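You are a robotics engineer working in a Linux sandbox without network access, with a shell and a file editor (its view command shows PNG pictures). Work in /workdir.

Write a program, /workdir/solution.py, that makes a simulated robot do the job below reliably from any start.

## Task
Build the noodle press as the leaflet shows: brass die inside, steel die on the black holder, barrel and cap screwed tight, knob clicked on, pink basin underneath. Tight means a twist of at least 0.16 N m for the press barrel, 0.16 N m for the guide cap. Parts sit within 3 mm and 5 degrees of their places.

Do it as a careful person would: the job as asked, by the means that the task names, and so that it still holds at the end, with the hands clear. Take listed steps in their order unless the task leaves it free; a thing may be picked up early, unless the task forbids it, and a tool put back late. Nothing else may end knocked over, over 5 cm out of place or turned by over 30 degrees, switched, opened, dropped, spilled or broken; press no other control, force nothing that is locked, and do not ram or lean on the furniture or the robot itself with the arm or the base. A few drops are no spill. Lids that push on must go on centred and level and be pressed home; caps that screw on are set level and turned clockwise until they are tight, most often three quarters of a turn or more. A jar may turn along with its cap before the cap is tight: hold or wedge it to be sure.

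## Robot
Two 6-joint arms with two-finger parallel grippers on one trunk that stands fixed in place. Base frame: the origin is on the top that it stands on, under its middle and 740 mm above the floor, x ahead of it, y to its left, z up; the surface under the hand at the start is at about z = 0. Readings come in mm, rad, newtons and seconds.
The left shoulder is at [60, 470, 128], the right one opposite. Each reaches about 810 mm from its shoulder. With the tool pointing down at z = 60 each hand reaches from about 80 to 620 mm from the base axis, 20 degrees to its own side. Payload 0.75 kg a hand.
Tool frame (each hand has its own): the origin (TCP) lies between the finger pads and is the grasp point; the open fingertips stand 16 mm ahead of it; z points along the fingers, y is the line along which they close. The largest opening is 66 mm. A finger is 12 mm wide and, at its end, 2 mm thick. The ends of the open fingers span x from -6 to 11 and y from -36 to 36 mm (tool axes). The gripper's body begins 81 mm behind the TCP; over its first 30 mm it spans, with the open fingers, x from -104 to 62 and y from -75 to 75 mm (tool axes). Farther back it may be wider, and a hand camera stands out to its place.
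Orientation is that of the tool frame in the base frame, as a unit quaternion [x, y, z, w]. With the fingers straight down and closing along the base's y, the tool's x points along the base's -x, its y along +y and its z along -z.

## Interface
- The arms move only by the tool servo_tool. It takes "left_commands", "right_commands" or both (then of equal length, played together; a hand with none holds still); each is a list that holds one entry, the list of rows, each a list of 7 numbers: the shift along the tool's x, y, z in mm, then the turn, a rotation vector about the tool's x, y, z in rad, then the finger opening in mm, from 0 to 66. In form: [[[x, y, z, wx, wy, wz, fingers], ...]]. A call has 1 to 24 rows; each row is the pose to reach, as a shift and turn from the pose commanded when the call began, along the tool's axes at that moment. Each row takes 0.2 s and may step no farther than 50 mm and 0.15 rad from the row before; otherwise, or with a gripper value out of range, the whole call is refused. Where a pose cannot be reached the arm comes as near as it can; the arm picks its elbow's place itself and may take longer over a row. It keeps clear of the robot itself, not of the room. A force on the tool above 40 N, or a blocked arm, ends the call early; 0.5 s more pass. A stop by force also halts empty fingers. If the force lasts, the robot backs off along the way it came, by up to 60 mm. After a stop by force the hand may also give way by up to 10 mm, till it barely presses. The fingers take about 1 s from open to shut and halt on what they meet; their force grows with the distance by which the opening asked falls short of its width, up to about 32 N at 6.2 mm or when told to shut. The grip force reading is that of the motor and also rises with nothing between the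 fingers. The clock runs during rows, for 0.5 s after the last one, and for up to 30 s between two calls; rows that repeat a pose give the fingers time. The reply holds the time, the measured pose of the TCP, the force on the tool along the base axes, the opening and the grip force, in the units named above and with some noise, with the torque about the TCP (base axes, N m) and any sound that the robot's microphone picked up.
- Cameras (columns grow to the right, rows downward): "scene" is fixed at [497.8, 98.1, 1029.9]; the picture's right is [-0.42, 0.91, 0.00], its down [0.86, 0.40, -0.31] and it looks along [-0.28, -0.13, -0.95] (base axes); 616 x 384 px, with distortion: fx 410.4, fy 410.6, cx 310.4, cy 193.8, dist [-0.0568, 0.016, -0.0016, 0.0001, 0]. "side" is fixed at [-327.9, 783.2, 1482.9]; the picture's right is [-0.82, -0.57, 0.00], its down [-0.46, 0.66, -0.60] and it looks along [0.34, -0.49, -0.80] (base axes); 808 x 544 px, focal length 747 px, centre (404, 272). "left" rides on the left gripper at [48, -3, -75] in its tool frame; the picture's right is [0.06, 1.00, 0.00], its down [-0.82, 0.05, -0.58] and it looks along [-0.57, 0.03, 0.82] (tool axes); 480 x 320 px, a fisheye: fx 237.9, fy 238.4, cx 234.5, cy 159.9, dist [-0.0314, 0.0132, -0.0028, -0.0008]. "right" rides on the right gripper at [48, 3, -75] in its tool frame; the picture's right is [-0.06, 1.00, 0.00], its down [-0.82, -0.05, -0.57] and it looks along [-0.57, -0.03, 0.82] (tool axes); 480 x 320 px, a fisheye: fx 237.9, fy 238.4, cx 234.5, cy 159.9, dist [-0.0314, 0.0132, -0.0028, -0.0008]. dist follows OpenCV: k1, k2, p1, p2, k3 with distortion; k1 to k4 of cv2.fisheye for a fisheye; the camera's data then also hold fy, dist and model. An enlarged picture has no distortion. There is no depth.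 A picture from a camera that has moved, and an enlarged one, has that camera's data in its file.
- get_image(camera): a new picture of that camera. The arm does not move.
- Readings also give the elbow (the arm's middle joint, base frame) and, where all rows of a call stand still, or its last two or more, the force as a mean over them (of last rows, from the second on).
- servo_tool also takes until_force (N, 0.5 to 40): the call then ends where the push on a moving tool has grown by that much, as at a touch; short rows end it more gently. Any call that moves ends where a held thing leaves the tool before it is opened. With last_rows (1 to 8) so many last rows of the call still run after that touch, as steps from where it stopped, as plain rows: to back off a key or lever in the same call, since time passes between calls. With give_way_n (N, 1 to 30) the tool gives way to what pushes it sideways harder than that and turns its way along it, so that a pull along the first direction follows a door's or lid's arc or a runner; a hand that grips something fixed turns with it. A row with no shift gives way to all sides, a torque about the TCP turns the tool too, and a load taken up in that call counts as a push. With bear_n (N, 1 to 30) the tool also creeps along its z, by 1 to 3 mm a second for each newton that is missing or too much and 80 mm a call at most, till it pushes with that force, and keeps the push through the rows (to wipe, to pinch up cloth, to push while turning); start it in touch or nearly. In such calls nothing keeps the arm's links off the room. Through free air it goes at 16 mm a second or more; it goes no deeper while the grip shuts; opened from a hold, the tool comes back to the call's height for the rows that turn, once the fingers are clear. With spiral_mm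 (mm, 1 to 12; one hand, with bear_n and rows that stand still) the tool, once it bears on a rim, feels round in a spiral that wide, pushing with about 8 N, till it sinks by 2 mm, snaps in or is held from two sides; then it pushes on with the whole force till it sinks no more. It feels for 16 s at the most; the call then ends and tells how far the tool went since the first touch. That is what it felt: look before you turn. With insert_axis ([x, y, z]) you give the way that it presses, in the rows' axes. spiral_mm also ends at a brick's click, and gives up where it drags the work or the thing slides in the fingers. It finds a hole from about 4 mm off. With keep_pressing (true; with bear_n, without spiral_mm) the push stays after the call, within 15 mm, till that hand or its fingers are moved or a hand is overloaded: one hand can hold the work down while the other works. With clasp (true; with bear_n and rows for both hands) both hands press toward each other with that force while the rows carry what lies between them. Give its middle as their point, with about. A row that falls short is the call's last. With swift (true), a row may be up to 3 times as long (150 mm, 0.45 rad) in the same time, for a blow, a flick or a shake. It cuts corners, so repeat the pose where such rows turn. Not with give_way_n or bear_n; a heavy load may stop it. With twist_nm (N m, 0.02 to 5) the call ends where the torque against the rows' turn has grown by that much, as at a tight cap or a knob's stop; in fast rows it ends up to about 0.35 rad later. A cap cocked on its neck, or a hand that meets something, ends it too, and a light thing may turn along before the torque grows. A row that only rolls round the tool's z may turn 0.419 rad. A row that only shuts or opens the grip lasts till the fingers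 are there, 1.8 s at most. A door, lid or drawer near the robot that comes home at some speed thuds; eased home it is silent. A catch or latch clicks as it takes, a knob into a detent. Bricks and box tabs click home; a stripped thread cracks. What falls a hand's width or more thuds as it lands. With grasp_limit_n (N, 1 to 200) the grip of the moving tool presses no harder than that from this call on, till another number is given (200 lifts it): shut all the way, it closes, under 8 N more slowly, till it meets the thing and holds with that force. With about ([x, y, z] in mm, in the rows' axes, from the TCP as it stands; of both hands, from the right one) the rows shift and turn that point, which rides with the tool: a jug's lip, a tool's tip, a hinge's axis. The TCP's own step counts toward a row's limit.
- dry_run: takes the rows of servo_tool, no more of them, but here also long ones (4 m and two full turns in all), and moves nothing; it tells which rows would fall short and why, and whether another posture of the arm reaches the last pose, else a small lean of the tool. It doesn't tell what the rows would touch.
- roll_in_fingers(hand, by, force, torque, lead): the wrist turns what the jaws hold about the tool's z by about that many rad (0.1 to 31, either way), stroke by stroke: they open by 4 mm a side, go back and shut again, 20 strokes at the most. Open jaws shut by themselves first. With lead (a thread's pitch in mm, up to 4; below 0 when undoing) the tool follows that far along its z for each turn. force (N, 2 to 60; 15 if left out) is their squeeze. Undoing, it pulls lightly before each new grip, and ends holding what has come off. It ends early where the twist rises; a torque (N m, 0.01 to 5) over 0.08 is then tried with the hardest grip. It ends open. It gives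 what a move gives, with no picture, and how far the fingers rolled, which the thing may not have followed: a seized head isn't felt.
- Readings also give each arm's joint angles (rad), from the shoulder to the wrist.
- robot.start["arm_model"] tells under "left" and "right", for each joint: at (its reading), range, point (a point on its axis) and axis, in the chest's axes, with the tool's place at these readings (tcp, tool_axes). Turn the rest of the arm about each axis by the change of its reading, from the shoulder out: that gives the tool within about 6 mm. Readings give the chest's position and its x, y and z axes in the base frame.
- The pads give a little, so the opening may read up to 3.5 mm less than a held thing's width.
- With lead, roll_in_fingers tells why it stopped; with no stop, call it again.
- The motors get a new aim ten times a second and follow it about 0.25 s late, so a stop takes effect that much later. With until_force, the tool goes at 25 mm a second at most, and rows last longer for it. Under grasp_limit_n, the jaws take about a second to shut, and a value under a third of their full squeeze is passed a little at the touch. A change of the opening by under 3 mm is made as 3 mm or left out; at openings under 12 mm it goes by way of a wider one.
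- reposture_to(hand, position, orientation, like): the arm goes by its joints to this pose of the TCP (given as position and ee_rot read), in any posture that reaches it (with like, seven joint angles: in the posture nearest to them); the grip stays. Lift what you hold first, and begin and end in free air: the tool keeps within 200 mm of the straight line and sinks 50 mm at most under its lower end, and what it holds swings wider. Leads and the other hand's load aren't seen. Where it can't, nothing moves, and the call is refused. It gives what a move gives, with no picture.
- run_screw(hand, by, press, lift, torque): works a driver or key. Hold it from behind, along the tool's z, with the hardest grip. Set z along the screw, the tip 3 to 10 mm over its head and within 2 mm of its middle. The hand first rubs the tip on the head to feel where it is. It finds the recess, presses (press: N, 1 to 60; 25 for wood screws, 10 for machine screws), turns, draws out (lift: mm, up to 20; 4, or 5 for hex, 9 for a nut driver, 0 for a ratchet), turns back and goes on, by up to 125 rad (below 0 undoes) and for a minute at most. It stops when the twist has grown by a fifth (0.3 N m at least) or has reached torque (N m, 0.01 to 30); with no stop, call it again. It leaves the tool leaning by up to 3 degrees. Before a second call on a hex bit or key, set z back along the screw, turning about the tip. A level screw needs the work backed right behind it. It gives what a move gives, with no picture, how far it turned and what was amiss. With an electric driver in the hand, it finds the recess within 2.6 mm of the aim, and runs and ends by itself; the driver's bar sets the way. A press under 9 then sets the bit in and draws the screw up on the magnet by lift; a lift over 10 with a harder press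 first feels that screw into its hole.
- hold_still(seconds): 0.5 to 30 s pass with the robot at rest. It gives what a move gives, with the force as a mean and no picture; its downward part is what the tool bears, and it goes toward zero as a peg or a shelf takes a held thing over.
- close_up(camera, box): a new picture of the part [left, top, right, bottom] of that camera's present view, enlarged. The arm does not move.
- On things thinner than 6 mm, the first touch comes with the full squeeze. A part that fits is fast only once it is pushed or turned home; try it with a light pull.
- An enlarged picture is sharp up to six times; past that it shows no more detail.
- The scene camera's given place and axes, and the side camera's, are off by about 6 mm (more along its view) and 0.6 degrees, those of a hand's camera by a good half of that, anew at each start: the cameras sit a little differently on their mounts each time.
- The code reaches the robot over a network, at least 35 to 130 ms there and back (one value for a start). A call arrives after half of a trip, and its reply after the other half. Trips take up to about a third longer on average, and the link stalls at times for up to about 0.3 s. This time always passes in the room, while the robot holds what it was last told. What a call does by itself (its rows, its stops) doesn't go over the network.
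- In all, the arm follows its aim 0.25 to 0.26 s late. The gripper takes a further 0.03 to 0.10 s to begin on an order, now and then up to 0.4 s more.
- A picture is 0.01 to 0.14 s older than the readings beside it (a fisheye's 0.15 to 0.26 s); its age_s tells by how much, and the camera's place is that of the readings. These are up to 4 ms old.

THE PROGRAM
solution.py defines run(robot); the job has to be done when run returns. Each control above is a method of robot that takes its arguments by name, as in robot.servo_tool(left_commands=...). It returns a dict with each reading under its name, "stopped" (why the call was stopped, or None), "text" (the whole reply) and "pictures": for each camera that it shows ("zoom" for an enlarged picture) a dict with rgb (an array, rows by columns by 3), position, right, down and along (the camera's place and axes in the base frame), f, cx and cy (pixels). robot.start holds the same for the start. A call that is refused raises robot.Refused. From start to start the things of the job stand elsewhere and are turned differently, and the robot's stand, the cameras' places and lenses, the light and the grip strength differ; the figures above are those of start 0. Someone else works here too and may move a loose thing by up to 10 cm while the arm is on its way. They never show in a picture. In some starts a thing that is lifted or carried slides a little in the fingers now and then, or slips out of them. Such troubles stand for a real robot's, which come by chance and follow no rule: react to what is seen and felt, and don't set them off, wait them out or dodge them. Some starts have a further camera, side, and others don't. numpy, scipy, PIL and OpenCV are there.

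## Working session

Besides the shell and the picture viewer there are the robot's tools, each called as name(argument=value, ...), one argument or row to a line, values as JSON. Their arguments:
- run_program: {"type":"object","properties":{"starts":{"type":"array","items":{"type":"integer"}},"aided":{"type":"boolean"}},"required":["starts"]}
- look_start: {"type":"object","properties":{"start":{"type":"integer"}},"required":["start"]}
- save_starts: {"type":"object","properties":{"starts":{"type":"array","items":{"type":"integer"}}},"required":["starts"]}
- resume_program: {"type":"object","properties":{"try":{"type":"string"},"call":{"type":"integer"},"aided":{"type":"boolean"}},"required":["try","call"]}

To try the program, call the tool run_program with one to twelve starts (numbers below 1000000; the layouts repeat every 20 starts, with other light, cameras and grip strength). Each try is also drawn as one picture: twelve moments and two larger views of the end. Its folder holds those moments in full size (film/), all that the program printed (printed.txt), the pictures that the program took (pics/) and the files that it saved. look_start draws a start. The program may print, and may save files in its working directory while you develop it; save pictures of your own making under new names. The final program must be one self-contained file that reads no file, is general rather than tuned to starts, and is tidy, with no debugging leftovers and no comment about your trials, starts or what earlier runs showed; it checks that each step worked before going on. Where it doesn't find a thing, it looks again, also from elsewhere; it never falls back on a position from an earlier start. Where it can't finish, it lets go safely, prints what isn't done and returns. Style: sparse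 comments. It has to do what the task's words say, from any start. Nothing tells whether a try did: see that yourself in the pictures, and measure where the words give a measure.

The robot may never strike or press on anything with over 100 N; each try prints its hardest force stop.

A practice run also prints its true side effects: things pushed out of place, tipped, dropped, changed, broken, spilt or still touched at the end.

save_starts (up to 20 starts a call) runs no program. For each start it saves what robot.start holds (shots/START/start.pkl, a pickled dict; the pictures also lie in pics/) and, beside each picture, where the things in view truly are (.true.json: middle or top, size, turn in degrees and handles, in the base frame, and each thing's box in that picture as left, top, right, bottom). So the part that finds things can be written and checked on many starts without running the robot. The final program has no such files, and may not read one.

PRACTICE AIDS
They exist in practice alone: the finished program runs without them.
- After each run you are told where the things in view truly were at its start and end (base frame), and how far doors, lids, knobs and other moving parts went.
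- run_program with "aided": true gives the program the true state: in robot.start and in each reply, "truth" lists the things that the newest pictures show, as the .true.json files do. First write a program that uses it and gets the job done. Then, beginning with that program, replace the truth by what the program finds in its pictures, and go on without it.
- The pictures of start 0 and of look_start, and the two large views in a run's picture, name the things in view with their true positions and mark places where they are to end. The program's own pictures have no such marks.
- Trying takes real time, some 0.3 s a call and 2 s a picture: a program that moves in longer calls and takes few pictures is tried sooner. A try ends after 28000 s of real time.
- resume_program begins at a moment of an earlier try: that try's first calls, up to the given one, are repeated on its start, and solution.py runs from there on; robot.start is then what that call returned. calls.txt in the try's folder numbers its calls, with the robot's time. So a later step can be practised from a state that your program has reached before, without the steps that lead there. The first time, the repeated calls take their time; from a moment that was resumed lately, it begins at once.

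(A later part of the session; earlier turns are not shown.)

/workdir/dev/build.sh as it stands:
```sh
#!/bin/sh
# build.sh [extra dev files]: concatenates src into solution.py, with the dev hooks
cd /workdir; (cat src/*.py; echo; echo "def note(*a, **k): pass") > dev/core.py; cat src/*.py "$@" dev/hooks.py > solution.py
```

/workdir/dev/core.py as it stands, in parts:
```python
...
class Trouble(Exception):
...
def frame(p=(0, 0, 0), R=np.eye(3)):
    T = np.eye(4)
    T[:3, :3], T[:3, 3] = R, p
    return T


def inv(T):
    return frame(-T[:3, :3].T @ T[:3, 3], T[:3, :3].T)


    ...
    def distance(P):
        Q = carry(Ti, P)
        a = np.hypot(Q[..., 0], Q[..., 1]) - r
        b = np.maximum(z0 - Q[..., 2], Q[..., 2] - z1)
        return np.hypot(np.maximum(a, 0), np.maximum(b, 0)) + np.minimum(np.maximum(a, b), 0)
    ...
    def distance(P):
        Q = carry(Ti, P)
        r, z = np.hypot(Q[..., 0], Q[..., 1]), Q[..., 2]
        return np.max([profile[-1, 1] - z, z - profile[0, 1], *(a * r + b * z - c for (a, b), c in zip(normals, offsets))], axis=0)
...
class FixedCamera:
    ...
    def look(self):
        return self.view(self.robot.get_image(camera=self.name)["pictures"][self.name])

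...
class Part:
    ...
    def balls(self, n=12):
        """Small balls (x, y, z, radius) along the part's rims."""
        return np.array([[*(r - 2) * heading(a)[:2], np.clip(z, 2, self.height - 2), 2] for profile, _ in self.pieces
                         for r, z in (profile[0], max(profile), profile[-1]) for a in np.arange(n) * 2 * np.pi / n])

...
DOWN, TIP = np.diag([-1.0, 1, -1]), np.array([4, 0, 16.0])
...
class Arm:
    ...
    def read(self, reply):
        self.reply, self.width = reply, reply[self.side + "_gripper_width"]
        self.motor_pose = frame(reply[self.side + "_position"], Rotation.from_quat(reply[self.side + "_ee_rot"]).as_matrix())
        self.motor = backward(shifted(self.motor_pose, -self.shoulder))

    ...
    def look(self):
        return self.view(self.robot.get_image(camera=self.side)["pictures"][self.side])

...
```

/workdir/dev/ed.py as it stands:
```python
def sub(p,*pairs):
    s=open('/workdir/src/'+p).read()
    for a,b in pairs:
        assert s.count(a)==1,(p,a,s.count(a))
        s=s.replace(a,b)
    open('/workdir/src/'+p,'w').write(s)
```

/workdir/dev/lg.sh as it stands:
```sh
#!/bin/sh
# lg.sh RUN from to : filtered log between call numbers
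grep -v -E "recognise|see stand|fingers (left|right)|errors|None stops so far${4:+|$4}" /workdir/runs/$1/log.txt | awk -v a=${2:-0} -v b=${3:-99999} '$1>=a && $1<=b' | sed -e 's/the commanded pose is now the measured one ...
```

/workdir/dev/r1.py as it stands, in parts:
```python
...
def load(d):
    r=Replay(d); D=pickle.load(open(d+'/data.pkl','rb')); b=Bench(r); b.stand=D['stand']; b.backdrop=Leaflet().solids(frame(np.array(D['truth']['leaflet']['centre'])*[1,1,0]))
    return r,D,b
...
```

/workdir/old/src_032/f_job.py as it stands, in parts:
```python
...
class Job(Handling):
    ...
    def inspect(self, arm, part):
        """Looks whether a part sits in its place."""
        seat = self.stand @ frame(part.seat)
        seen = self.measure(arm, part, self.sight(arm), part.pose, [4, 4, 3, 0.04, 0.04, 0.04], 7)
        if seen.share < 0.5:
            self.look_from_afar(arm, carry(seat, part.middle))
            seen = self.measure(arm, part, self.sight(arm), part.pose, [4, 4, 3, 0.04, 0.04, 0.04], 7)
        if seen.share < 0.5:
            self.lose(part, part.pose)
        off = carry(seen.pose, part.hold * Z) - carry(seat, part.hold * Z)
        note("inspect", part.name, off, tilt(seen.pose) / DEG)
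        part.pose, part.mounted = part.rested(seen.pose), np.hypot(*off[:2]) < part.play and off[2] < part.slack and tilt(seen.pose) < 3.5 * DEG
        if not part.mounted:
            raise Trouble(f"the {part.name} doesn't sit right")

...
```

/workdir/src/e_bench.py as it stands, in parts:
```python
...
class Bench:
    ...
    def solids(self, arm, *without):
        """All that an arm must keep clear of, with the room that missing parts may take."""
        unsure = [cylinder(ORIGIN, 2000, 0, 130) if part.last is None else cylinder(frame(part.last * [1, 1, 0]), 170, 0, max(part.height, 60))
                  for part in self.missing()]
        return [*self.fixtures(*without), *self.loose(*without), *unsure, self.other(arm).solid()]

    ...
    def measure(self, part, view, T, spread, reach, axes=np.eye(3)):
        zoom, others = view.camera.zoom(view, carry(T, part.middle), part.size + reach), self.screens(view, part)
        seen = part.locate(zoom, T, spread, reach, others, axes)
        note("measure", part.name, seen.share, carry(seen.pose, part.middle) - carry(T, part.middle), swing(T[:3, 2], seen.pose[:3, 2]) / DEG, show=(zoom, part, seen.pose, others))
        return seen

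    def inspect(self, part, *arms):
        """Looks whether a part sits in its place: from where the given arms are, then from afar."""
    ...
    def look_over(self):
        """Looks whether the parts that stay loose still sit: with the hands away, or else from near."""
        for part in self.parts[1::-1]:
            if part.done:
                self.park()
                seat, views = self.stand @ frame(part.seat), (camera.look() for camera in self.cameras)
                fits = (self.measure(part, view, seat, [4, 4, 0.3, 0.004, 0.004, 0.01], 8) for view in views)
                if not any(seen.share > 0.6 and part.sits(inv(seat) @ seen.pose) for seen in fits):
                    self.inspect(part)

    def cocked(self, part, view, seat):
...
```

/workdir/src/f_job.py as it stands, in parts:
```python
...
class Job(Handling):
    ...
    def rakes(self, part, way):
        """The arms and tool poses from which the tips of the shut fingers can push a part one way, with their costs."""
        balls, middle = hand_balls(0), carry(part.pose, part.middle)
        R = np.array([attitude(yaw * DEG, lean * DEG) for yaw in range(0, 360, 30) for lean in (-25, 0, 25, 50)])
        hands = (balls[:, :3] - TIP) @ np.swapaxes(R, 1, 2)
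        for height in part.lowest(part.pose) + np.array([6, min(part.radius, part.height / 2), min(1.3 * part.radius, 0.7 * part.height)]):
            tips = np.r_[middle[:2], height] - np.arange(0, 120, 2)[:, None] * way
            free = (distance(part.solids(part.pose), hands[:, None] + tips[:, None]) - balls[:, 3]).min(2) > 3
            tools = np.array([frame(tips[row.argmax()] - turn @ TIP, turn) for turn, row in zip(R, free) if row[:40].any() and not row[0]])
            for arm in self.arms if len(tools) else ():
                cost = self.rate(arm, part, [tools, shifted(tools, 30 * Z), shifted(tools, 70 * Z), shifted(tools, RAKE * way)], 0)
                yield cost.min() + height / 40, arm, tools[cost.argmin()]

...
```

```bash
cd /workdir && find runs/050_start325 -maxdepth 1 -type f ! -name "o*.jpg" | head; W=150 sh dev/lg.sh 050_start325 95 226 | cut -c1-140
```

```text
runs/050_start325/log.txt
runs/050_start325/calls.txt
runs/050_start325/solution.py
runs/050_start325/fits.pkl
runs/050_start325/printed.txt
runs/050_start325/calls.pkl
runs/050_start325/film.png
97 sight 0.86 [-2.93 -0.01 -0.84] [ 0.07 -0.53 -0.08] 2 #96
98 measure basin 0.76 [0.06 0.19 0.12] [ 0.25  0.14 -0.  ] #97
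98 off [-14.59   0.93   1.8 ] 0.77
103 sight 0.88 [-0.03  0.46  0.02] [ 0.07 -0.11  0.09] 2 #98
104 measure basin 0.89 [ 0.61 -0.73 -1.22] [-1.35 -0.38  0.02] #99
104 off [ 0.68 -2.57 -1.09] 1.44
108 sight 0.77 [-0.18  0.09  0.12] [ 0.03 -0.    0.07] 2 #100
109 measure basin 0.82 [-0.15 -0.4  -0.61] [-0.53  0.14 -0.  ] #101
109 off [-0.47 -0.76 -0.55] 0.50
112 sight 0.86 [0.05 0.23 0.21] [-0.01 -0.11  0.1 ] 2 #102
113 measure basin 0.80 [-1.12 -0.62  0.3 ] [-1.4   0.63  0.  ] #103
113 GATE 3 False [-0.94 -1.36 -2.86] 1.61 [-0.8, 0.4, -2.3]
115 sight 0.86 [-0.13  0.01 -0.01] [ 0.02 -0.03  0.04] 2 #104
116 measure basin 0.75 [ 0.02 -0.2  -0.33] [-0.29  0.15 -0.  ] #105
116 off [-0.88 -1.7  -3.15] 1.95
119 sight 0.89 [-0.19 -0.55 -0.02] [-0.04 -0.01  0.04] 2 #106
120 measure basin 0.78 [-0.08  0.05 -0.11] [ 0.34 -0.03 -0.  ] #107
120 off [-0.05  0.92 -0.63] 0.53
125 sight 0.83 [ 0.22  0.12 -0.25] [0.01 0.04 0.04] 2 #108
126 measure basin 0.83 [ 0.69  1.48 -0.53] [-1.8  -0.83 -0.01] #109
126 inspect basin [ 0.8   3.14 -1.32] 1.53
129 sight 0.91 [-0.66 -1.3   0.46] [-0.06  0.23 -0.03] 2 #110
130 measure basin 0.89 [0.38 2.26 0.71] [-0.85 -0.17 -0.  ] #111
130 inspect basin [ 0.63  3.73 -0.07] 0.37
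134 sight 0.95 [-0.25  0.16  0.36] [ 0.02 -0.    0.01] 2 #112
135 measure basin 0.93 [0.8  1.45 0.47] [-0.47 -0.21 -0.  ] #113
135 inspect basin [ 1.05  2.84 -0.32] 0.21
135 TROUBLE the basin doesn't sit right
136 PLAN basin left 19.65 20
140 measure basin 0.94 [-0.6   0.17 -0.73] [0.22 0.37 0.  ] #114
143 measure basin 0.97 [0.15 0.18 0.7 ] [-0.3  -0.81 -0.  ] #115
146 measure basin 0.93 [-0.5   0.17  0.36] [ 0.13  0.44 -0.  ] #116
147 gripped 4.50 27.30 [-0.56  0.14 -0.63]
150 measure basin 0.80 [-3.23  2.38  1.73] [-1.38 -1.7  -0.  ] #117
153 sight 0.85 [-0.69 -0.64  0.19] [-0.19 -0.19  0.02] 2 #118
154 measure basin 0.81 [0.16 0.05 0.33] [ 0.03 -0.3  -0.  ] #119
154 off [ 0.14  0.97 -1.69] 0.33
157 sight 0.83 [ 0.03  0.06 -0.06] [-0.1  -0.09  0.03] 2 #120
158 measure basin 0.80 [-0.26  0.4   1.54] [-0.81 -0.58  0.  ] #121
158 GATE 3 False [ 1.21 -2.37  2.77] 1.57 [-0.8, 2.4, 2.0]
159   >> None the left tool went since the first touch: [3.2, 1.7, -0.2]
161 sight 0.81 [-0.14 -0.21  0.04] [-0.1   0.02  0.02] 2 #122
162 measure basin 0.82 [ 0.04 -0.04  0.44] [-0.23 -0.34  0.01] #123
162 GATE 3 True [ 3.11 -0.81  3.47] 2.19 [-6.7, 6.3, 6.2]
164 sight 0.79 [-0.3   0.03 -0.04] [-0.11 -0.07  0.01] 2 #124
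165 measure basin 0.82 [0.07 0.04 0.13] [ 0.   -0.08  0.  ] #125
165 off [ 3.36 -0.89 -4.41] 2.20
172 sight 0.84 [ 0.01  0.   -0.11] [ 0.18 -0.03 -0.09] 2 #126
173 measure basin 0.78 [ 0.66 -0.12 -0.87] [0.75 0.02 0.  ] #127
173 off [ 0.4  -0.46 -1.14] 0.71
176 sight 0.84 [-0.02 -0.    0.29] [-0.   -0.02 -0.09] 2 #128
177 measure basin 0.83 [-0.94 -0.08  0.85] [-1.38 -0.38  0.  ] #129
177 GATE 3 False [ 0.49 -4.2   3.23] 2.22 [1.2, -0.9, 2.3]
178   >> None the left tool went since the first touch: [0.8, 1.1, -0.2]
180 sight 0.77 [-0.1  -0.2  -0.44] [-0.15 -0.    0.03] 2 #130
181 measure basin 0.82 [ 0.26 -0.34 -0.79] [-0.03 -0.06  0.  ] #131
181 GATE 3 True [-0.03 -3.06  2.82] 2.66 [-5.8, 5.8, 4.8]
183 sight 0.81 [-0.    0.03  0.02] [-0.06 -0.04  0.03] 2 #132
184 measure basin 0.82 [-0.39 -0.3  -0.65] [-0.21  0.3  -0.02] #133
184 off [-2.   -3.24 -5.89] 2.84
188 sight 0.80 [-0.19 -0.1  -0.09] [ 0.2  -0.06 -0.09] 2 #134
189 measure basin 0.83 [ 0.88  0.09 -0.16] [ 0.73 -0.19  0.  ] #135
189 off [ 0.18 -0.   -0.51] 0.73
192 sight 0.84 [-0.    0.03  0.21] [ 0.02 -0.06 -0.02] 2 #136
193 measure basin 0.79 [-0.31  0.31  1.01] [-0.63 -0.41  0.01] #137
193 GATE 3 False [ 2.09 -2.76  2.24] 1.44 [2.7, -2.7, 1.4]
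195 sight 0.87 [-0.1   0.04 -0.01] [ 0.05 -0.06 -0.01] 2 #138
196 measure basin 0.82 [0.25 0.1  0.57] [ 0.08 -0.29  0.01] #139
196 off [ 2.38 -2.71  2.82] 1.46
204 sight 0.83 [-0.08 -0.17 -0.05] [ 0.07 -0.04 -0.  ] 2 #140
205 measure basin 0.80 [-0.24 -0.09  0.33] [-0.72 -0.29  0.  ] #141
205 off [-0.44 -0.61  2.6 ] 0.90
210 sight 0.69 [-0.26 -0.91 -0.69] [-0.13  0.04  0.12] 2 #142
211 measure basin 0.83 [-0.46 -0.12 -2.24] [-0.49 -0.95  0.01] #143
211 inspect basin [-0.99  0.23  0.45] 1.81
211 DONE basin
215 measure basin 1.00 [-2.25 -0.22 -0.04] [ 0.02 -0.04  0.  ] #144
217 measure basin 0.81 [-2.55  0.18  0.03] [-0.02 -0.14  0.  ] #145
220 sight 0.93 [ 0.04 -0.75  0.35] [ 0.03  0.22 -0.  ] 2 #146
221 measure basin 0.79 [-1.31 -0.04 -0.53] [-0.26 -0.12 -0.  ] #147
221 inspect basin [-2.33  0.25 -0.08] 0.29
225 sight 0.91 [ 0.14 -0.59  0.08] [ 0.01 -0.15 -0.06] 2 #148
226 measure basin 0.94 [-0.61  0.13 -1.03] [-0.07 -0.21  0.  ] #149
226 inspect basin [-1.64  0.38 -0.58] 0.22
226 PLAN steel die right 25.00 28
```

```bash
cd /workdir && for d in runs/04[3579]_* runs/050_*; do [ -f $d/log.txt ] && echo "$(basename $d) $(grep -E "inspect basin|TROUBLE the basin" $d/log.txt | sed -E 's/^[0-9]+ inspect basin \[ *([-0-9.]+) +([-0-9.]+).*/(\1,\2)/; s/.*sit right/X/; s/.*TROUBLE.*/T/' | head -7 | tr '\n' ' ')"; done
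```

```text
043_start200 (0.57,1.55) (0.88,1.39) 
043_start201 T (-0.26,-0.72) (-1.36,-0.92) 
043_start202 (0.27,-0.63) (0.32,-0.08) 
043_start203 (0.65,1.05) (0.43,0.5) 
043_start204 (0.79,-0.68) (-0.26,-1.62) 
043_start205 (-1.45,1.86) (-1.26,2.17) X (0.51,-0.33) 
043_start206 T (0.35,-0.77) (0.95,0.01) 
043_start207 (-0.53,-0.54) (-0.87,-0.78) 
043_start208 T (-0.76,0.79) (-0.05,-0.45) 
043_start209 (-2.02,1.52) (-2.04,-1.29) (-1.35,0.85) (-1.91,-0.09) 
043_start210 (1.,1.44) (1.04,0.61) 
043_start211 (-0.32,1.41) (-0.61,0.54) 
045_start217 (0.83,2.08) (0.77,1.69) (0.9,1.75) 
045_start225 T (-0.13,0.29) 
045_start227 (-0.2,0.9) (-0.78,0.84) 
045_start300 T (0.94,-0.13) (0.06,-0.12) 
045_start301 T (0.28,0.74) (0.71,-0.27) 
045_start302 T (1.03,0.09) (0.26,0.55) 
047_start303 T (0.75,1.) (1.26,-1.38) 
047_start304 (-0.44,1.87) (-1.43,1.68) (-2.47,2.56) (1.37,-1.06) 
047_start305 (-0.76,0.81) (-0.51,0.87) 
047_start306 (1.6,0.7) (0.64,-1.01) 
047_start307 (-0.41,0.05) (-1.36,-0.31) 
047_start308 (-0.46,0.87) (-0.26,-0.11) 
047_start309 (1.43,0.28) (0.61,-0.42) 
047_start310 (0.95,0.05) 
047_start311 (0.2,-0.28) (-0.2,0.03) 
047_start312 T (0.96,0.85) (1.37,0.11) 
047_start313 (-0.14,1.08) (-0.68,0.62) 
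047_start314 (0.51,0.12) (0.63,-0.37) 
049_start315 (1.29,0.81) (1.32,-0.72) 
049_start316 (0.1,-0.43) (-0.28,-1.02) 
049_start317 (0.21,1.44) (0.8,0.67) 
049_start318 T (-0.32,1.68) 
049_start319 (-0.65,0.57) (-0.79,0.15) 
049_start320 (0.35,-0.1) (0.94,-1.41) 
049_start321 (0.52,0.94) (0.73,0.23) 
049_start322 (-0.04,-0.98) (-0.02,-0.96) 
049_start323 (-0.14,-0.46) (-1.29,-1.84) (-0.12,-0.99) 
049_start324 T (0.25,0.64) (-0.71,1.77) 
049_start325 (-0.08,1.65) (0.64,1.35) 
049_start326 (0.35,0.82) (0.17,-1.58) 
050_start318 (0.35,-0.7) 
050_start325 (0.8,3.14) (0.63,3.73) (1.05,2.84) X (-0.99,0.23) (-2.33,0.25) (-1.64,0.38) 
050_start327 (0.04,-0.09) 
```

```bash
cd /workdir && cat > /tmp/e.py <<'E'
import sys; sys.path.insert(0,'dev')
from ed import sub
sub('f_job.py',("""            free = (distance(part.solids(part.pose), hands[:, None] + tips[:, None]) - balls[:, 3]).min(2) > 3
            tools = np.array([frame(tips[row.argmax()] - turn @ TIP, turn) for turn, row in zip(R, free) if row[:40].any() and not row[0]])
""","""            free = distance(part.solids(part.pose), hands[:, None] + tips[:, None]) - balls[:, 3] > 3
            steps = free[..., balls[:, 2] > -25].all(2).argmax(1)
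            tools = np.array([frame(tips[k] - turn @ TIP, turn) for turn, row, k in zip(R, free, steps) if k and row[k].all()])
"""),("np.arange(0, 120, 2)[:, None] * way","np.arange(0, 80, 2)[:, None] * way"))
sub('e_bench.py',("""                seat, views = self.stand @ frame(part.seat), (camera.look() for camera in self.cameras)
                fits = (self.measure(part, view, seat, [4, 4, 0.3, 0.004, 0.004, 0.01], 8) for view in views)
                if not any(seen.share > 0.6 and part.sits(inv(seat) @ seen.pose) for seen in fits):
                    self.inspect(part)
""","""                seat = self.stand @ frame(part.seat)
                for camera in self.cameras:
                    seen = self.measure(part, camera.look(), seat, [4, 4, 0.3, 0.004, 0.004, 0.01], 8)
                    sits = part.sits(inv(seat) @ seen.pose)
                    if seen.share > (0.6 if sits else 0.9):
                        part.pose, part.mounted = seen.pose, sits
                        break
                else:
                    self.inspect(part)
"""))
E
python /tmp/e.py && sh dev/build.sh && timeout 550 python dev/p8.py 2>&1 | grep -v grasp | tail -12; grep TRUTH runs/045_start300/log.txt | head -3
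```

```text
 [ -0.06  -0.01   1.   223.83]
 [ -1.     0.    -0.06  29.54]
 [  0.     0.     0.     1.  ]]
[('barrel', 'left', array([-0.5 , -0.87,  0.  ]), array([350.47, 313.02,  37.18]), np.float64(50.0))] 1.9460945129394531
plunger 98 90 331.0 [('plunger', 'left', array([-0.87,  0.5 ,  0.  ]), array([341.39, 174.  ,  27.69]), np.float64(50.0))] 2
cap 90 90 326.0 [('cap', 'left', array([-0.5 , -0.87,  0.  ]), array([337.  , 199.05,  14.7 ]), np.float64(50.0))] 2
knob 90 90 330.0 [('knob', 'left', array([-0.5 , -0.87,  0.  ]), array([346.  , 207.71,  25.2 ]), np.float64(50.0))] 2
knob 90 45 326.0 [('knob', 'left', array([-0.5 , -0.87,  0.  ]), array([343.  , 209.44,  25.2 ]), np.float64(25.0))] 2
knob 65 90 331.0 [('knob', 'left', array([-0.5 ,  0.87,  0.  ]), array([344.  , 157.48,  25.2 ]), np.float64(25.0))] 3
knob 65 45 324.0 [('knob', 'left', array([-0.5 ,  0.87,  0.  ]), array([340.  , 152.29,  25.2 ]), np.float64(25.0))] 2
brass die 90 90 331.0 [] 2
brass die 90 45 332.0 [] 2
79 TRUTH {'name': 'noodle basin', 'centre': [244.0, 274.0, 24.0], 'yaw': -32.0, 'tilt': 0, 'foot_top_z': [0.0, 47.0]}
129 TRUTH {'name': 'noodle basin', 'centre': [317.0, 59.0, 28.0], 'yaw': -47.0, 'tilt': 0, 'foot_top_z': [4.0, 51.0]}
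164 TRUTH {'name': 'coarse die', 'centre': [353.0, -48.0, 21.0], 'yaw': 160.0, 'tilt': 0, 'foot_top_z': [13.0, 28.0]}
```

run_program(
  starts=[328,329,330,331,332,333,334,335,336,337,338,339],
)

```text
start 328: the program ran to its end; ended at 667 s after 526 calls; force stops 0; side effects: none; picture: runs/052_start328/film.png
truly, at the start (base frame, mm): noodle basin middle [174.0, 69.0, 24.0], turned 169.0 degrees; fine die middle [236.0, -198.0, 8.0], turned 80.0 degrees; coarse die middle [402.0, -275.0, 8.0], turned -23.0 degrees; press plunger middle [511.0, -259.0, 63.0], turned -11.0 degrees; press barrel middle [387.0, 205.0, 27.0], turned 139.0 degrees; guide cap middle [389.0, -184.0, 11.0], turned 20.0 degrees; wooden knob middle [620.0, -215.0, 18.0], turned 138.0 degrees; leaflet middle [625.0, 109.0, 133.0], turned -88.0 degrees
truly, at the end (base frame, mm): noodle basin middle [366.0, 9.0, 28.0], turned -164.0 degrees; fine die middle [367.0, 10.0, 96.0], turned 80.0 degrees; coarse die middle [402.0, -97.0, 21.0], turned 30.0 degrees; press plunger middle [368.0, 10.0, 166.0], turned 29.0 degrees; press barrel middle [367.0, 10.0, 128.0], turned 35.0 degrees; guide cap middle [367.0, 10.0, 168.0], turned -101.0 degrees; wooden knob middle [368.0, 10.0, 230.0], turned 179.0 degrees
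The press is built.

start 329: the program ran to its end; ended at 834 s after 668 calls; force stops 0; side effects: none; picture: runs/052_start329/film.png
truly, at the start (base frame, mm): noodle basin middle [205.0, 264.0, 24.0], turned -132.0 degrees; fine die middle [314.0, -407.0, 8.0], turned 92.0 degrees; coarse die middle [290.0, -319.0, 8.0], turned 160.0 degrees; press plunger middle [356.0, -263.0, 63.0], turned 83.0 degrees; press barrel middle [390.0, 123.0, 27.0], turned -86.0 degrees; guide cap middle [406.0, -388.0, 11.0], turned -45.0 degrees; wooden knob middle [14.0, -226.0, 18.0], turned -167.0 degrees; leaflet middle [584.0, 1.0, 133.0], turned -90.0 degrees
truly, at the end (base frame, mm): noodle basin middle [318.0, -41.0, 28.0], turned -137.0 degrees; coarse die middle [352.0, -148.0, 21.0], turned -94.0 degrees; press plunger middle [316.0, -41.0, 166.0], turned 94.0 degrees; press barrel middle [317.0, -40.0, 128.0], turned 50.0 degrees; guide cap middle [317.0, -40.0, 168.0], turned -48.0 degrees; wooden knob middle [316.0, -41.0, 230.0], turned 93.0 degrees
140 the basin is not where it should be
210 the steel die slipped out of the fingers
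432 the plunger slid in the fingers
501 the cap slipped out of the fingers
The press is built.

start 330: the program ran to its end; ended at 646 s after 517 calls; force stops 0; side effects: none; picture: runs/052_start330/film.png
truly, at the start (base frame, mm): noodle basin middle [103.0, 213.0, 24.0], turned -13.0 degrees; fine die middle [254.0, -162.0, 8.0], turned -7.0 degrees; coarse die middle [362.0, -215.0, 8.0], turned -155.0 degrees; press plunger middle [329.0, -297.0, 63.0], turned 49.0 degrees; press barrel middle [302.0, 331.0, 27.0], turned -160.0 degrees; guide cap middle [173.0, -222.0, 11.0], turned 142.0 degrees; wooden knob middle [227.0, -350.0, 18.0], turned 125.0 degrees; leaflet middle [481.0, 60.0, 133.0], turned -90.0 degrees
truly, at the end (base frame, mm): noodle basin middle [217.0, 60.0, 28.0], turned 5.0 degrees; fine die middle [217.0, 61.0, 96.0], turned 30.0 degrees; coarse die middle [252.0, -47.0, 21.0], turned -150.0 degrees; press plunger middle [218.0, 60.0, 166.0], turned 128.0 degrees; press barrel middle [217.0, 60.0, 128.0], turned 25.0 degrees; guide cap middle [217.0, 60.0, 168.0], turned 161.0 degrees; wooden knob middle [218.0, 60.0, 230.0], turned -45.0 degrees
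175 the brass die is not where it should be
The press is built.

start 331: the program ran to its end; ended at 678 s after 547 calls; force stops 0; side effects: none; picture: runs/052_start331/film.png
truly, at the start (base frame, mm): noodle basin middle [125.0, 164.0, 24.0], turned -48.0 degrees; fine die middle [251.0, -144.0, 8.0], turned -72.0 degrees; coarse die middle [77.0, -129.0, 8.0], turned 152.0 degrees; press plunger middle [199.0, -238.0, 63.0], turned 178.0 degrees; press barrel middle [396.0, 190.0, 27.0], turned -49.0 degrees; guide cap middle [492.0, -213.0, 11.0], turned 20.0 degrees; wooden knob middle [287.0, -279.0, 18.0], turned 0.0 degrees; leaflet middle [578.0, 59.0, 133.0], turned -91.0 degrees
truly, at the end (base frame, mm): noodle basin middle [317.0, 59.0, 28.0], turned -12.0 degrees; coarse die middle [352.0, -48.0, 21.0], turned 70.0 degrees; press plunger middle [318.0, 60.0, 166.0], turned -169.0 degrees; press barrel middle [317.0, 60.0, 128.0], turned 54.0 degrees; guide cap middle [317.0, 60.0, 168.0], turned -24.0 degrees; wooden knob middle [318.0, 60.0, 230.0], turned -80.0 degrees
The press is built.

start 332: the program ran to its end; ended at 754 s after 593 calls; force stops 0; side effects: none; picture: runs/052_start332/film.png
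truly, at the start (base frame, mm): noodle basin middle [153.0, 157.0, 24.0], turned -6.0 degrees; fine die middle [236.0, -210.0, 8.0], turned -85.0 degrees; coarse die middle [229.0, -345.0, 8.0], turned 179.0 degrees; press plunger middle [383.0, -193.0, 63.0], turned -115.0 degrees; press barrel middle [378.0, 204.0, 27.0], turned 43.0 degrees; guide cap middle [402.0, -370.0, 11.0], turned 2.0 degrees; wooden knob middle [166.0, -208.0, 18.0], turned -165.0 degrees; leaflet middle [565.0, 8.0, 133.0], turned -91.0 degrees
truly, at the end (base frame, mm): noodle basin middle [317.0, 11.0, 28.0], turned 19.0 degrees; coarse die middle [352.0, -97.0, 21.0], turned -130.0 degrees; press plunger middle [318.0, 10.0, 166.0], turned -92.0 degrees; press barrel middle [317.0, 10.0, 128.0], turned -161.0 degrees; guide cap middle [317.0, 10.0, 168.0], turned -29.0 degrees; wooden knob middle [318.0, 10.0, 230.0], turned 175.0 degrees
224 the barrel is not where it should be
The press is built.

start 333: the program ran to its end; ended at 641 s after 509 calls; force stops 0; side effects: none; picture: runs/052_start333/film.png
truly, at the start (base frame, mm): noodle basin middle [207.0, 296.0, 24.0], turned 96.0 degrees; fine die middle [206.0, -297.0, 8.0], turned -12.0 degrees; coarse die middle [255.0, -146.0, 8.0], turned -9.0 degrees; press plunger middle [336.0, -145.0, 63.0], turned -116.0 degrees; press barrel middle [377.0, 286.0, 27.0], turned -173.0 degrees; guide cap middle [485.0, -289.0, 11.0], turned 138.0 degrees; wooden knob middle [310.0, -262.0, 18.0], turned 44.0 degrees; leaflet middle [568.0, 41.0, 133.0], turned -94.0 degrees
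truly, at the end (base frame, mm): noodle basin middle [317.0, 59.0, 28.0], turned 98.0 degrees; fine die middle [317.0, 61.0, 96.0], turned 59.0 degrees; coarse die middle [352.0, -48.0, 21.0], turned 50.0 degrees; press plunger middle [317.0, 60.0, 166.0], turned -116.0 degrees; press barrel middle [317.0, 60.0, 128.0], turned 40.0 degrees; guide cap middle [317.0, 60.0, 168.0], turned 108.0 degrees; wooden knob middle [317.0, 60.0, 230.0], turned -45.0 degrees
The press is built.

start 334: the program ran to its end; ended at 660 s after 523 calls; force stops 0; side effects: none; picture: runs/052_start334/film.png
truly, at the start (base frame, mm): noodle basin middle [227.0, 203.0, 24.0], turned 167.0 degrees; fine die middle [169.0, -135.0, 8.0], turned -157.0 degrees; coarse die middle [242.0, -331.0, 8.0], turned -80.0 degrees; press plunger middle [73.0, -218.0, 63.0], turned -85.0 degrees; press barrel middle [350.0, 347.0, 27.0], turned -22.0 degrees; guide cap middle [327.0, -220.0, 11.0], turned 21.0 degrees; wooden knob middle [355.0, -352.0, 18.0], turned 176.0 degrees; leaflet middle [561.0, 1.0, 133.0], turned -87.0 degrees
truly, at the end (base frame, mm): noodle basin middle [318.0, 60.0, 28.0], turned 170.0 degrees; coarse die middle [353.0, -48.0, 21.0], turned -30.0 degrees; press plunger middle [318.0, 60.0, 166.0], turned -127.0 degrees; press barrel middle [317.0, 60.0, 128.0], turned 24.0 degrees; guide cap middle [317.0, 60.0, 168.0], turned -109.0 degrees; wooden knob middle [318.0, 60.0, 230.0], turned 14.0 degrees
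The press is built.

start 335: the program ran to its end; ended at 824 s after 638 calls; force stops 0; side effects: none; picture: runs/052_start335/film.png
truly, at the start (base frame, mm): noodle basin middle [239.0, 304.0, 24.0], turned -121.0 degrees; fine die middle [399.0, -220.0, 8.0], turned 36.0 degrees; coarse die middle [440.0, -311.0, 8.0], turned -56.0 degrees; press plunger middle [224.0, -173.0, 63.0], turned -15.0 degrees; press barrel middle [401.0, 301.0, 27.0], turned -20.0 degrees; guide cap middle [493.0, -215.0, 11.0], turned -6.0 degrees; wooden knob middle [186.0, -275.0, 18.0], turned -128.0 degrees; leaflet middle [613.0, 111.0, 133.0], turned -84.0 degrees
truly, at the end (base frame, mm): noodle basin middle [368.0, 10.0, 28.0], turned -138.0 degrees; fine die middle [367.0, 11.0, 96.0], turned 50.0 degrees; coarse die middle [402.0, -99.0, 21.0], turned 20.0 degrees; press plunger middle [368.0, 10.0, 166.0], turned -46.0 degrees; press barrel middle [367.0, 10.0, 128.0], turned 47.0 degrees; guide cap middle [367.0, 10.0, 168.0], turned -92.0 degrees; wooden knob middle [368.0, 10.0, 230.0], turned 113.0 degrees
139 the steel die slipped out of the fingers
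445 the cap is not where it should be
The press is built.

start 336: the program ran to its end; ended at 688 s after 538 calls; force stops 0; side effects: none; picture: runs/052_start336/film.png
truly, at the start (base frame, mm): noodle basin middle [172.0, 161.0, 24.0], turned -28.0 degrees; fine die middle [289.0, -358.0, 8.0], turned 155.0 degrees; coarse die middle [140.0, -156.0, 8.0], turned 152.0 degrees; press plunger middle [126.0, -297.0, 63.0], turned 73.0 degrees; press barrel middle [365.0, 278.0, 27.0], turned 88.0 degrees; guide cap middle [343.0, -222.0, 11.0], turned 24.0 degrees; wooden knob middle [219.0, -243.0, 18.0], turned -8.0 degrees; leaflet middle [513.0, -29.0, 133.0], turned -88.0 degrees
truly, at the end (base frame, mm): noodle basin middle [268.0, 10.0, 28.0], turned -10.0 degrees; fine die middle [267.0, 10.0, 96.0], turned -101.0 degrees; coarse die middle [303.0, -98.0, 21.0], turned 80.0 degrees; press plunger middle [267.0, 10.0, 166.0], turned 3.0 degrees; press barrel middle [267.0, 10.0, 128.0], turned 9.0 degrees; guide cap middle [267.0, 10.0, 168.0], turned 54.0 degrees; wooden knob middle [267.0, 10.0, 230.0], turned 11.0 degrees
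The press is built.

start 337: the program ran to its end; ended at 626 s after 499 calls; force stops 0; side effects: none; picture: runs/052_start337/film.png
truly, at the start (base frame, mm): noodle basin middle [113.0, 184.0, 24.0], turned -47.0 degrees; fine die middle [424.0, -176.0, 8.0], turned 42.0 degrees; coarse die middle [304.0, -361.0, 8.0], turned 133.0 degrees; press plunger middle [488.0, -277.0, 63.0], turned 30.0 degrees; press barrel middle [346.0, 255.0, 27.0], turned -91.0 degrees; guide cap middle [299.0, -177.0, 11.0], turned 2.0 degrees; wooden knob middle [146.0, -130.0, 18.0], turned 122.0 degrees; leaflet middle [581.0, 42.0, 133.0], turned -91.0 degrees
truly, at the end (base frame, mm): noodle basin middle [316.0, 61.0, 28.0], turned -21.0 degrees; coarse die middle [353.0, -49.0, 21.0], turned -161.0 degrees; press plunger middle [316.0, 59.0, 166.0], turned 120.0 degrees; press barrel middle [317.0, 60.0, 128.0], turned 59.0 degrees; guide cap middle [317.0, 60.0, 168.0], turned -108.0 degrees; wooden knob middle [316.0, 59.0, 230.0], turned 23.0 degrees
The press is built.

start 338: the program ran to its end; ended at 779 s after 588 calls; force stops 0; side effects: none; picture: runs/052_start338/film.png
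truly, at the start (base frame, mm): noodle basin middle [44.0, 263.0, 24.0], turned 27.0 degrees; fine die middle [114.0, -103.0, 8.0], turned -86.0 degrees; coarse die middle [27.0, -122.0, 8.0], turned -170.0 degrees; press plunger middle [275.0, -178.0, 63.0], turned 42.0 degrees; press barrel middle [256.0, 228.0, 27.0], turned 105.0 degrees; guide cap middle [228.0, -371.0, 11.0], turned -125.0 degrees; wooden knob middle [50.0, -252.0, 18.0], turned 44.0 degrees; leaflet middle [432.0, 110.0, 133.0], turned -90.0 degrees
truly, at the end (base frame, mm): noodle basin middle [166.0, 60.0, 28.0], turned 72.0 degrees; fine die middle [167.0, 60.0, 96.0], turned -60.0 degrees; coarse die middle [202.0, -47.0, 21.0], turned 130.0 degrees; press plunger middle [167.0, 61.0, 166.0], turned 110.0 degrees; press barrel middle [167.0, 60.0, 128.0], turned 49.0 degrees; guide cap middle [167.0, 60.0, 168.0], turned 56.0 degrees; wooden knob middle [167.0, 61.0, 230.0], turned 14.0 degrees; leaflet middle [432.0, 110.0, 133.0], turned -90.0 degrees
The press is built.

start 339: the program ran to its end; ended at 679 s after 521 calls; force stops 0; side effects: none; picture: runs/052_start339/film.png
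truly, at the start (base frame, mm): noodle basin middle [222.0, 179.0, 24.0], turned 13.0 degrees; fine die middle [415.0, -243.0, 8.0], turned -147.0 degrees; coarse die middle [290.0, -287.0, 8.0], turned 138.0 degrees; press plunger middle [511.0, -353.0, 63.0], turned 85.0 degrees; press barrel middle [465.0, 286.0, 27.0], turned -76.0 degrees; guide cap middle [304.0, -191.0, 11.0], turned 124.0 degrees; wooden knob middle [346.0, -391.0, 18.0], turned -2.0 degrees; leaflet middle [561.0, -5.0, 133.0], turned -89.0 degrees
truly, at the end (base frame, mm): noodle basin middle [317.0, 10.0, 28.0], turned 15.0 degrees; fine die middle [317.0, 10.0, 96.0], turned -90.0 degrees; coarse die middle [353.0, -98.0, 21.0], turned -170.0 degrees; press plunger middle [317.0, 10.0, 166.0], turned 146.0 degrees; press barrel middle [317.0, 10.0, 128.0], turned 39.0 degrees; guide cap middle [317.0, 10.0, 168.0], turned 15.0 degrees; wooden knob middle [317.0, 10.0, 230.0], turned 77.0 degrees
The press is built.
```

```bash
cd /workdir; cat dev/slips.py; grep -l CRASH runs/0[45]*/printed.txt; python dev/slips.py 2>&1 | tail -60
```

```text
import glob,pickle,numpy as np,re
np.set_printoptions(suppress=True,linewidth=200,precision=1)
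for d in sorted(glob.glob('/workdir/runs/04[3-9]_*')+glob.glob('/workdir/runs/03[678]_*')+glob.glob('/workdir/runs/05*')):
    try: L=open(d+'/log.txt').read().split('\n')
    except Exception: continue
    last=None; out=[]
    for l in L:
        w=l.split()
        if len(w)<2: continue
        if w[1]=='gripped': last=int(w[0]); 
        if w[1] in('DONE','inspect'): last=None
        if last and w[1]=='measure':
            m=re.search(r'measure (.*?) (\d\.\d\d) \[(.*?)\] \[(.*?)\]',l); v=np.array(m[3].split(),float); a=np.array(m[4].split(),float)
            if float(m[2])>.7 and (np.linalg.norm(v)>3.5 or np.linalg.norm(a)>5): out.append(f"{m[1]}@+{int(w[0])-last} {np.linalg.norm(v):.0f}mm {np.linalg.norm(a):.0f}d")
        if 'TROUBLE' in l and 'slipped' in l: out.append(f"OUT {w[3]}@+{int(w[0])-(last or 0)}"); last=None
    if out: print(d[14:].replace('start',''),'; '.join(out))
043_208 basin@+5 11mm 4d
043_209 basin@+3 7mm 1d; steel die@+8 4mm 0d; OUT cap@+1
043_210 basin@+3 4mm 3d
043_211 basin@+5 12mm 4d
044_205 basin@+40 4mm 2d; basin@+3 5mm 4d; OUT cap@+4
044_212 basin@+3 5mm 1d
044_214 basin@+3 6mm 1d
044_215 basin@+3 5mm 2d
044_216 basin@+4 5mm 4d
044_217 basin@+3 5mm 3d; steel die@+7 5mm 0d
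044_219 basin@+4 10mm 3d; basin@+8 4mm 0d
044_223 basin@+3 6mm 3d; barrel@+28 4mm 3d
044_227 basin@+5 9mm 2d; OUT brass@+1
045_217 basin@+3 7mm 2d
045_225 basin@+5 10mm 5d
045_227 basin@+3 4mm 2d; brass die@+26 4mm 1d
045_300 basin@+3 8mm 2d
045_301 basin@+4 6mm 2d; basin@+8 4mm 1d; knob@+7 4mm 1d; knob@+33 4mm 1d
045_302 basin@+3 4mm 2d; brass die@+26 4mm 0d
046_225 brass die@+8 4mm 0d; brass die@+6 2mm 20d; OUT barrel@+1
046_300 basin@+3 5mm 1d; cap@+59 5mm 3d; knob@+41 4mm 6d
046_302 basin@+3 6mm 1d; basin@+7 4mm 0d; barrel@+10 4mm 3d; cap@+15 1mm 8d; knob@+28 10mm 4d
047_303 basin@+3 5mm 1d; barrel@+5 2mm 5d
047_306 basin@+3 5mm 3d; barrel@+26 4mm 0d
047_307 basin@+4 7mm 3d
047_308 basin@+3 4mm 3d
047_309 basin@+3 7mm 2d
047_310 basin@+4 6mm 4d; brass die@+3 5mm 1d; OUT brass@+4
047_311 basin@+7 12mm 3d
047_312 basin@+7 10mm 4d
047_313 basin@+3 4mm 3d; barrel@+3 1mm 8d; plunger@+7 4mm 2d; plunger@+15 4mm 2d
047_314 basin@+3 6mm 0d
048_302 basin@+3 8mm 2d; basin@+7 4mm 0d; brass die@+26 4mm 0d
048_310 basin@+3 5mm 3d; OUT cap@+1; OUT cap@+1; knob@+16 7mm 0d
049_315 basin@+3 8mm 1d; basin@+7 4mm 0d; barrel@+22 4mm 0d
049_316 basin@+3 4mm 3d; cap@+27 0mm 7d; cap@+33 4mm 6d
049_317 basin@+7 13mm 3d; OUT steel@+1; steel die@+7 6mm 0d; brass die@+26 4mm 0d
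049_318 basin@+4 12mm 1d; OUT barrel@+4
049_319 basin@+7 12mm 4d; OUT barrel@+4; OUT barrel@+1
049_320 cap@+37 1mm 7d; cap@+43 4mm 5d
049_321 basin@+7 11mm 5d
049_322 basin@+3 7mm 1d; basin@+7 4mm 0d; plunger@+8 14mm 1d
049_323 basin@+4 6mm 4d; OUT cap@+1; OUT cap@+1
049_324 basin@+3 4mm 2d
049_326 basin@+7 10mm 4d; plunger@+41 4mm 0d
050_318 OUT brass@+1; knob@+12 5mm 1d
050_325 basin@+3 4mm 2d; OUT steel@+4
050_327 basin@+3 4mm 1d; brass die@+22 4mm 1d
052_328 basin@+3 5mm 2d
052_329 basin@+3 7mm 3d; OUT steel@+1; brass die@+8 5mm 1d; plunger@+7 28mm 1d; OUT cap@+4; cap@+29 1mm 8d; cap@+33 1mm 5d
052_330 basin@+3 4mm 2d
052_331 basin@+7 13mm 4d
052_332 basin@+4 7mm 1d
052_333 basin@+4 5mm 4d; brass die@+30 4mm 1d
052_334 basin@+3 7mm 1d
052_335 basin@+3 7mm 1d; OUT steel@+1
052_336 basin@+3 4mm 2d; brass die@+23 5mm 1d
052_337 basin@+3 7mm 2d
052_338 basin@+3 4mm 2d
052_339 basin@+3 7mm 1d
```

```bash
cd /workdir && cat > dev/s2.py <<'E'
import glob,pickle,numpy as np,re
np.set_printoptions(suppress=True,linewidth=200,precision=0)
for d in sorted(glob.glob('/workdir/runs/03[5-9]_*')+glob.glob('/workdir/runs/0[4-9]*')):
    try: L=open(d+'/log.txt').read().split('\n')
    except Exception: continue
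    last=None; C=None
    for l in L:
        w=l.split()
        if len(w)<2: continue
        if w[1]=='stand': neck=l[l.index('['):]
        if w[1]=='gripped': last=int(w[0])
        if 'TROUBLE' in l and 'slipped' in l and 'injected' not in l:
            C=C or pickle.load(open(d+'/calls.pkl','rb')); n=int(w[0])
            while C[n][0]!='servo_tool': n-=1
            side='left' if 'left_commands' in C[n][1] else 'right'
            g,e=C[last][2],C[n][2]
            path=np.array(e[side+'_position'])-g[side+'_position']
            print(d[14:].replace('start',''),w[3],'+%d'%(n-last),'t+%.1f'%(e['t']-g['t']),'from',np.array(g[side+'_position']),'d',path,'%.0f'%np.linalg.norm(path),(e['stopped'] or '')[:18],'of',len(C[n][1][side+'_commands'][0]),'neck',neck)
E
python dev/s2.py
```

```text
035_47 brass +1 t+2.0 from [ 270. -280.   22.] d [ 0. -1. 45.] 45 stopped in row 5 ( of 8 neck [223.03  15.29   0.  ]
035_50 brass +4 t+5.6 from [ 254. -159.   22.] d [ -9. 174. 132.] 218 stopped in row 10  of 20 neck [213.44  59.81   0.  ]
035_52 plunger +4 t+6.3 from [ 385. -198.   99.] d [-84. 163. 270.] 326 stopped in row 12  of 18 neck [318.66   6.17   0.  ]
035_54 barrel +13 t+7.5 from [310.  50. 151.] d [ 1. -1. 64.] 64 stopped in row 4 ( of 4 neck [312.15  63.25   0.  ]
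035_69 plunger +1 t+2.3 from [ 356. -263.   99.] d [ 2.  0. 55.] 55 stopped in row 7 ( of 8 neck [315.1  -39.72   0.  ]
037_52 barrel +1 t+2.1 from [381. 214.  25.] d [ 2. -1. 54.] 55 stopped in row 6 ( of 8 neck [318.01   6.8    0.  ]
037_78 cap +1 t+2.4 from [ 244. -244.   42.] d [-1. -1. 53.] 53 stopped in row 8 ( of 8 neck [175.72  57.31   0.  ]
038_102 cap +1 t+2.1 from [ 361. -216.   19.] d [ 2.  0. 52.] 52 stopped in row 6 ( of 8 neck [270.17  12.49   0.  ]
040_128 barrel +1 t+2.1 from [380. 212.  32.] d [ 2. -3. 57.] 57 stopped in row 6 ( of 8 neck [372.36   9.41   0.  ]
043_202 barrel +4 t+4.9 from [345. 161.  31.] d [-19. -24. 105.] 110 stopped in row 6 ( of 22 neck [270.96  10.45   0.  ]
043_205 plunger +1 t+2.0 from [ 353. -275.   94.] d [ 2.  0. 52.] 52 stopped in row 8 ( of 8 neck [222.51  10.76   0.  ]
043_205 plunger +1 t+2.3 from [ 351. -272.   93.] d [ 2.  1. 53.] 53 stopped in row 8 ( of 8 neck [222.51  10.76   0.  ]
043_209 cap +1 t+2.8 from [ 413. -387.   19.] d [ 0. -0. 51.] 51 stopped in row 8 ( of 8 neck [318.44 -42.77   0.  ]
044_205 cap +4 t+4.4 from [ 225. -280.   22.] d [10. 53. 80.] 96 stopped in row 4 ( of 22 neck [222.32  10.3    0.  ]
044_227 brass +1 t+2.3 from [ 268. -282.   22.] d [ 3. -1. 51.] 51 stopped in row 6 ( of 8 neck [223.73  14.88   0.  ]
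046_225 barrel +1 t+2.4 from [291. 348.  32.] d [ 1. -1. 53.] 53 stopped in row 8 ( of 8 neck [220.    10.01   0.  ]
047_310 brass +4 t+5.6 from [ 254. -160.   23.] d [  2. 148. 121.] 192 stopped in row 9 ( of 20 neck [214.14  60.13   0.  ]
048_310 cap +1 t+2.3 from [252. -54.  35.] d [ 2.  2. 53.] 53 stopped in row 7 ( of 8 neck [214.39  60.05   0.  ]
048_310 cap +1 t+2.2 from [253. -52.  36.] d [-0.  1. 53.] 53 stopped in row 6 ( of 8 neck [214.39  60.05   0.  ]
049_317 steel +1 t+2.2 from [ 304. -362.   23.] d [-1.  2. 49.] 49 stopped in row 7 ( of 8 neck [320.01  63.88   0.  ]
049_318 barrel +4 t+6.8 from [254. 237.  32.] d [-84. -88. 131.] 178 stopped in row 16  of 22 neck [172.92  58.68   0.  ]
049_319 barrel +4 t+5.1 from [469. 275.  33.] d [-25. -49.  98.] 113 stopped in row 6 ( of 22 neck [319.47   5.14   0.  ]
049_319 barrel +1 t+2.0 from [198. 188.  29.] d [ 2. -1. 47.] 47 stopped in row 5 ( of 8 neck [319.47   5.14   0.  ]
049_323 cap +1 t+2.4 from [ 447. -179.   22.] d [ 2.  1. 55.] 55 stopped in row 7 ( of 8 neck [369.35  10.15   0.  ]
049_323 cap +1 t+2.4 from [ 443. -177.   22.] d [ 1. -0. 54.] 54 stopped in row 8 ( of 8 neck [369.35  10.15   0.  ]
050_318 brass +1 t+2.0 from [ 114. -104.   29.] d [-2. -2. 47.] 48 stopped in row 5 ( of 8 neck [174.25  58.17   0.  ]
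050_325 steel +4 t+4.3 from [ 110. -193.   23.] d [21. 16. 90.] 93 stopped in row 5 ( of 17 neck [220.74  11.55   0.  ]
052_329 steel +1 t+1.9 from [ 293. -318.   24.] d [ 0. -0. 52.] 52 stopped in row 8 ( of 8 neck [315.51 -39.43   0.  ]
052_329 cap +4 t+4.8 from [ 408. -387.   20.] d [ 28. 104. 122.] 162 stopped in row 6 ( of 22 neck [315.51 -39.43   0.  ]
052_335 steel +1 t+2.7 from [ 443. -308.   25.] d [ 3.  1. 51.] 51 stopped in row 8 ( of 8 neck [363.56   9.7    0.  ]
```

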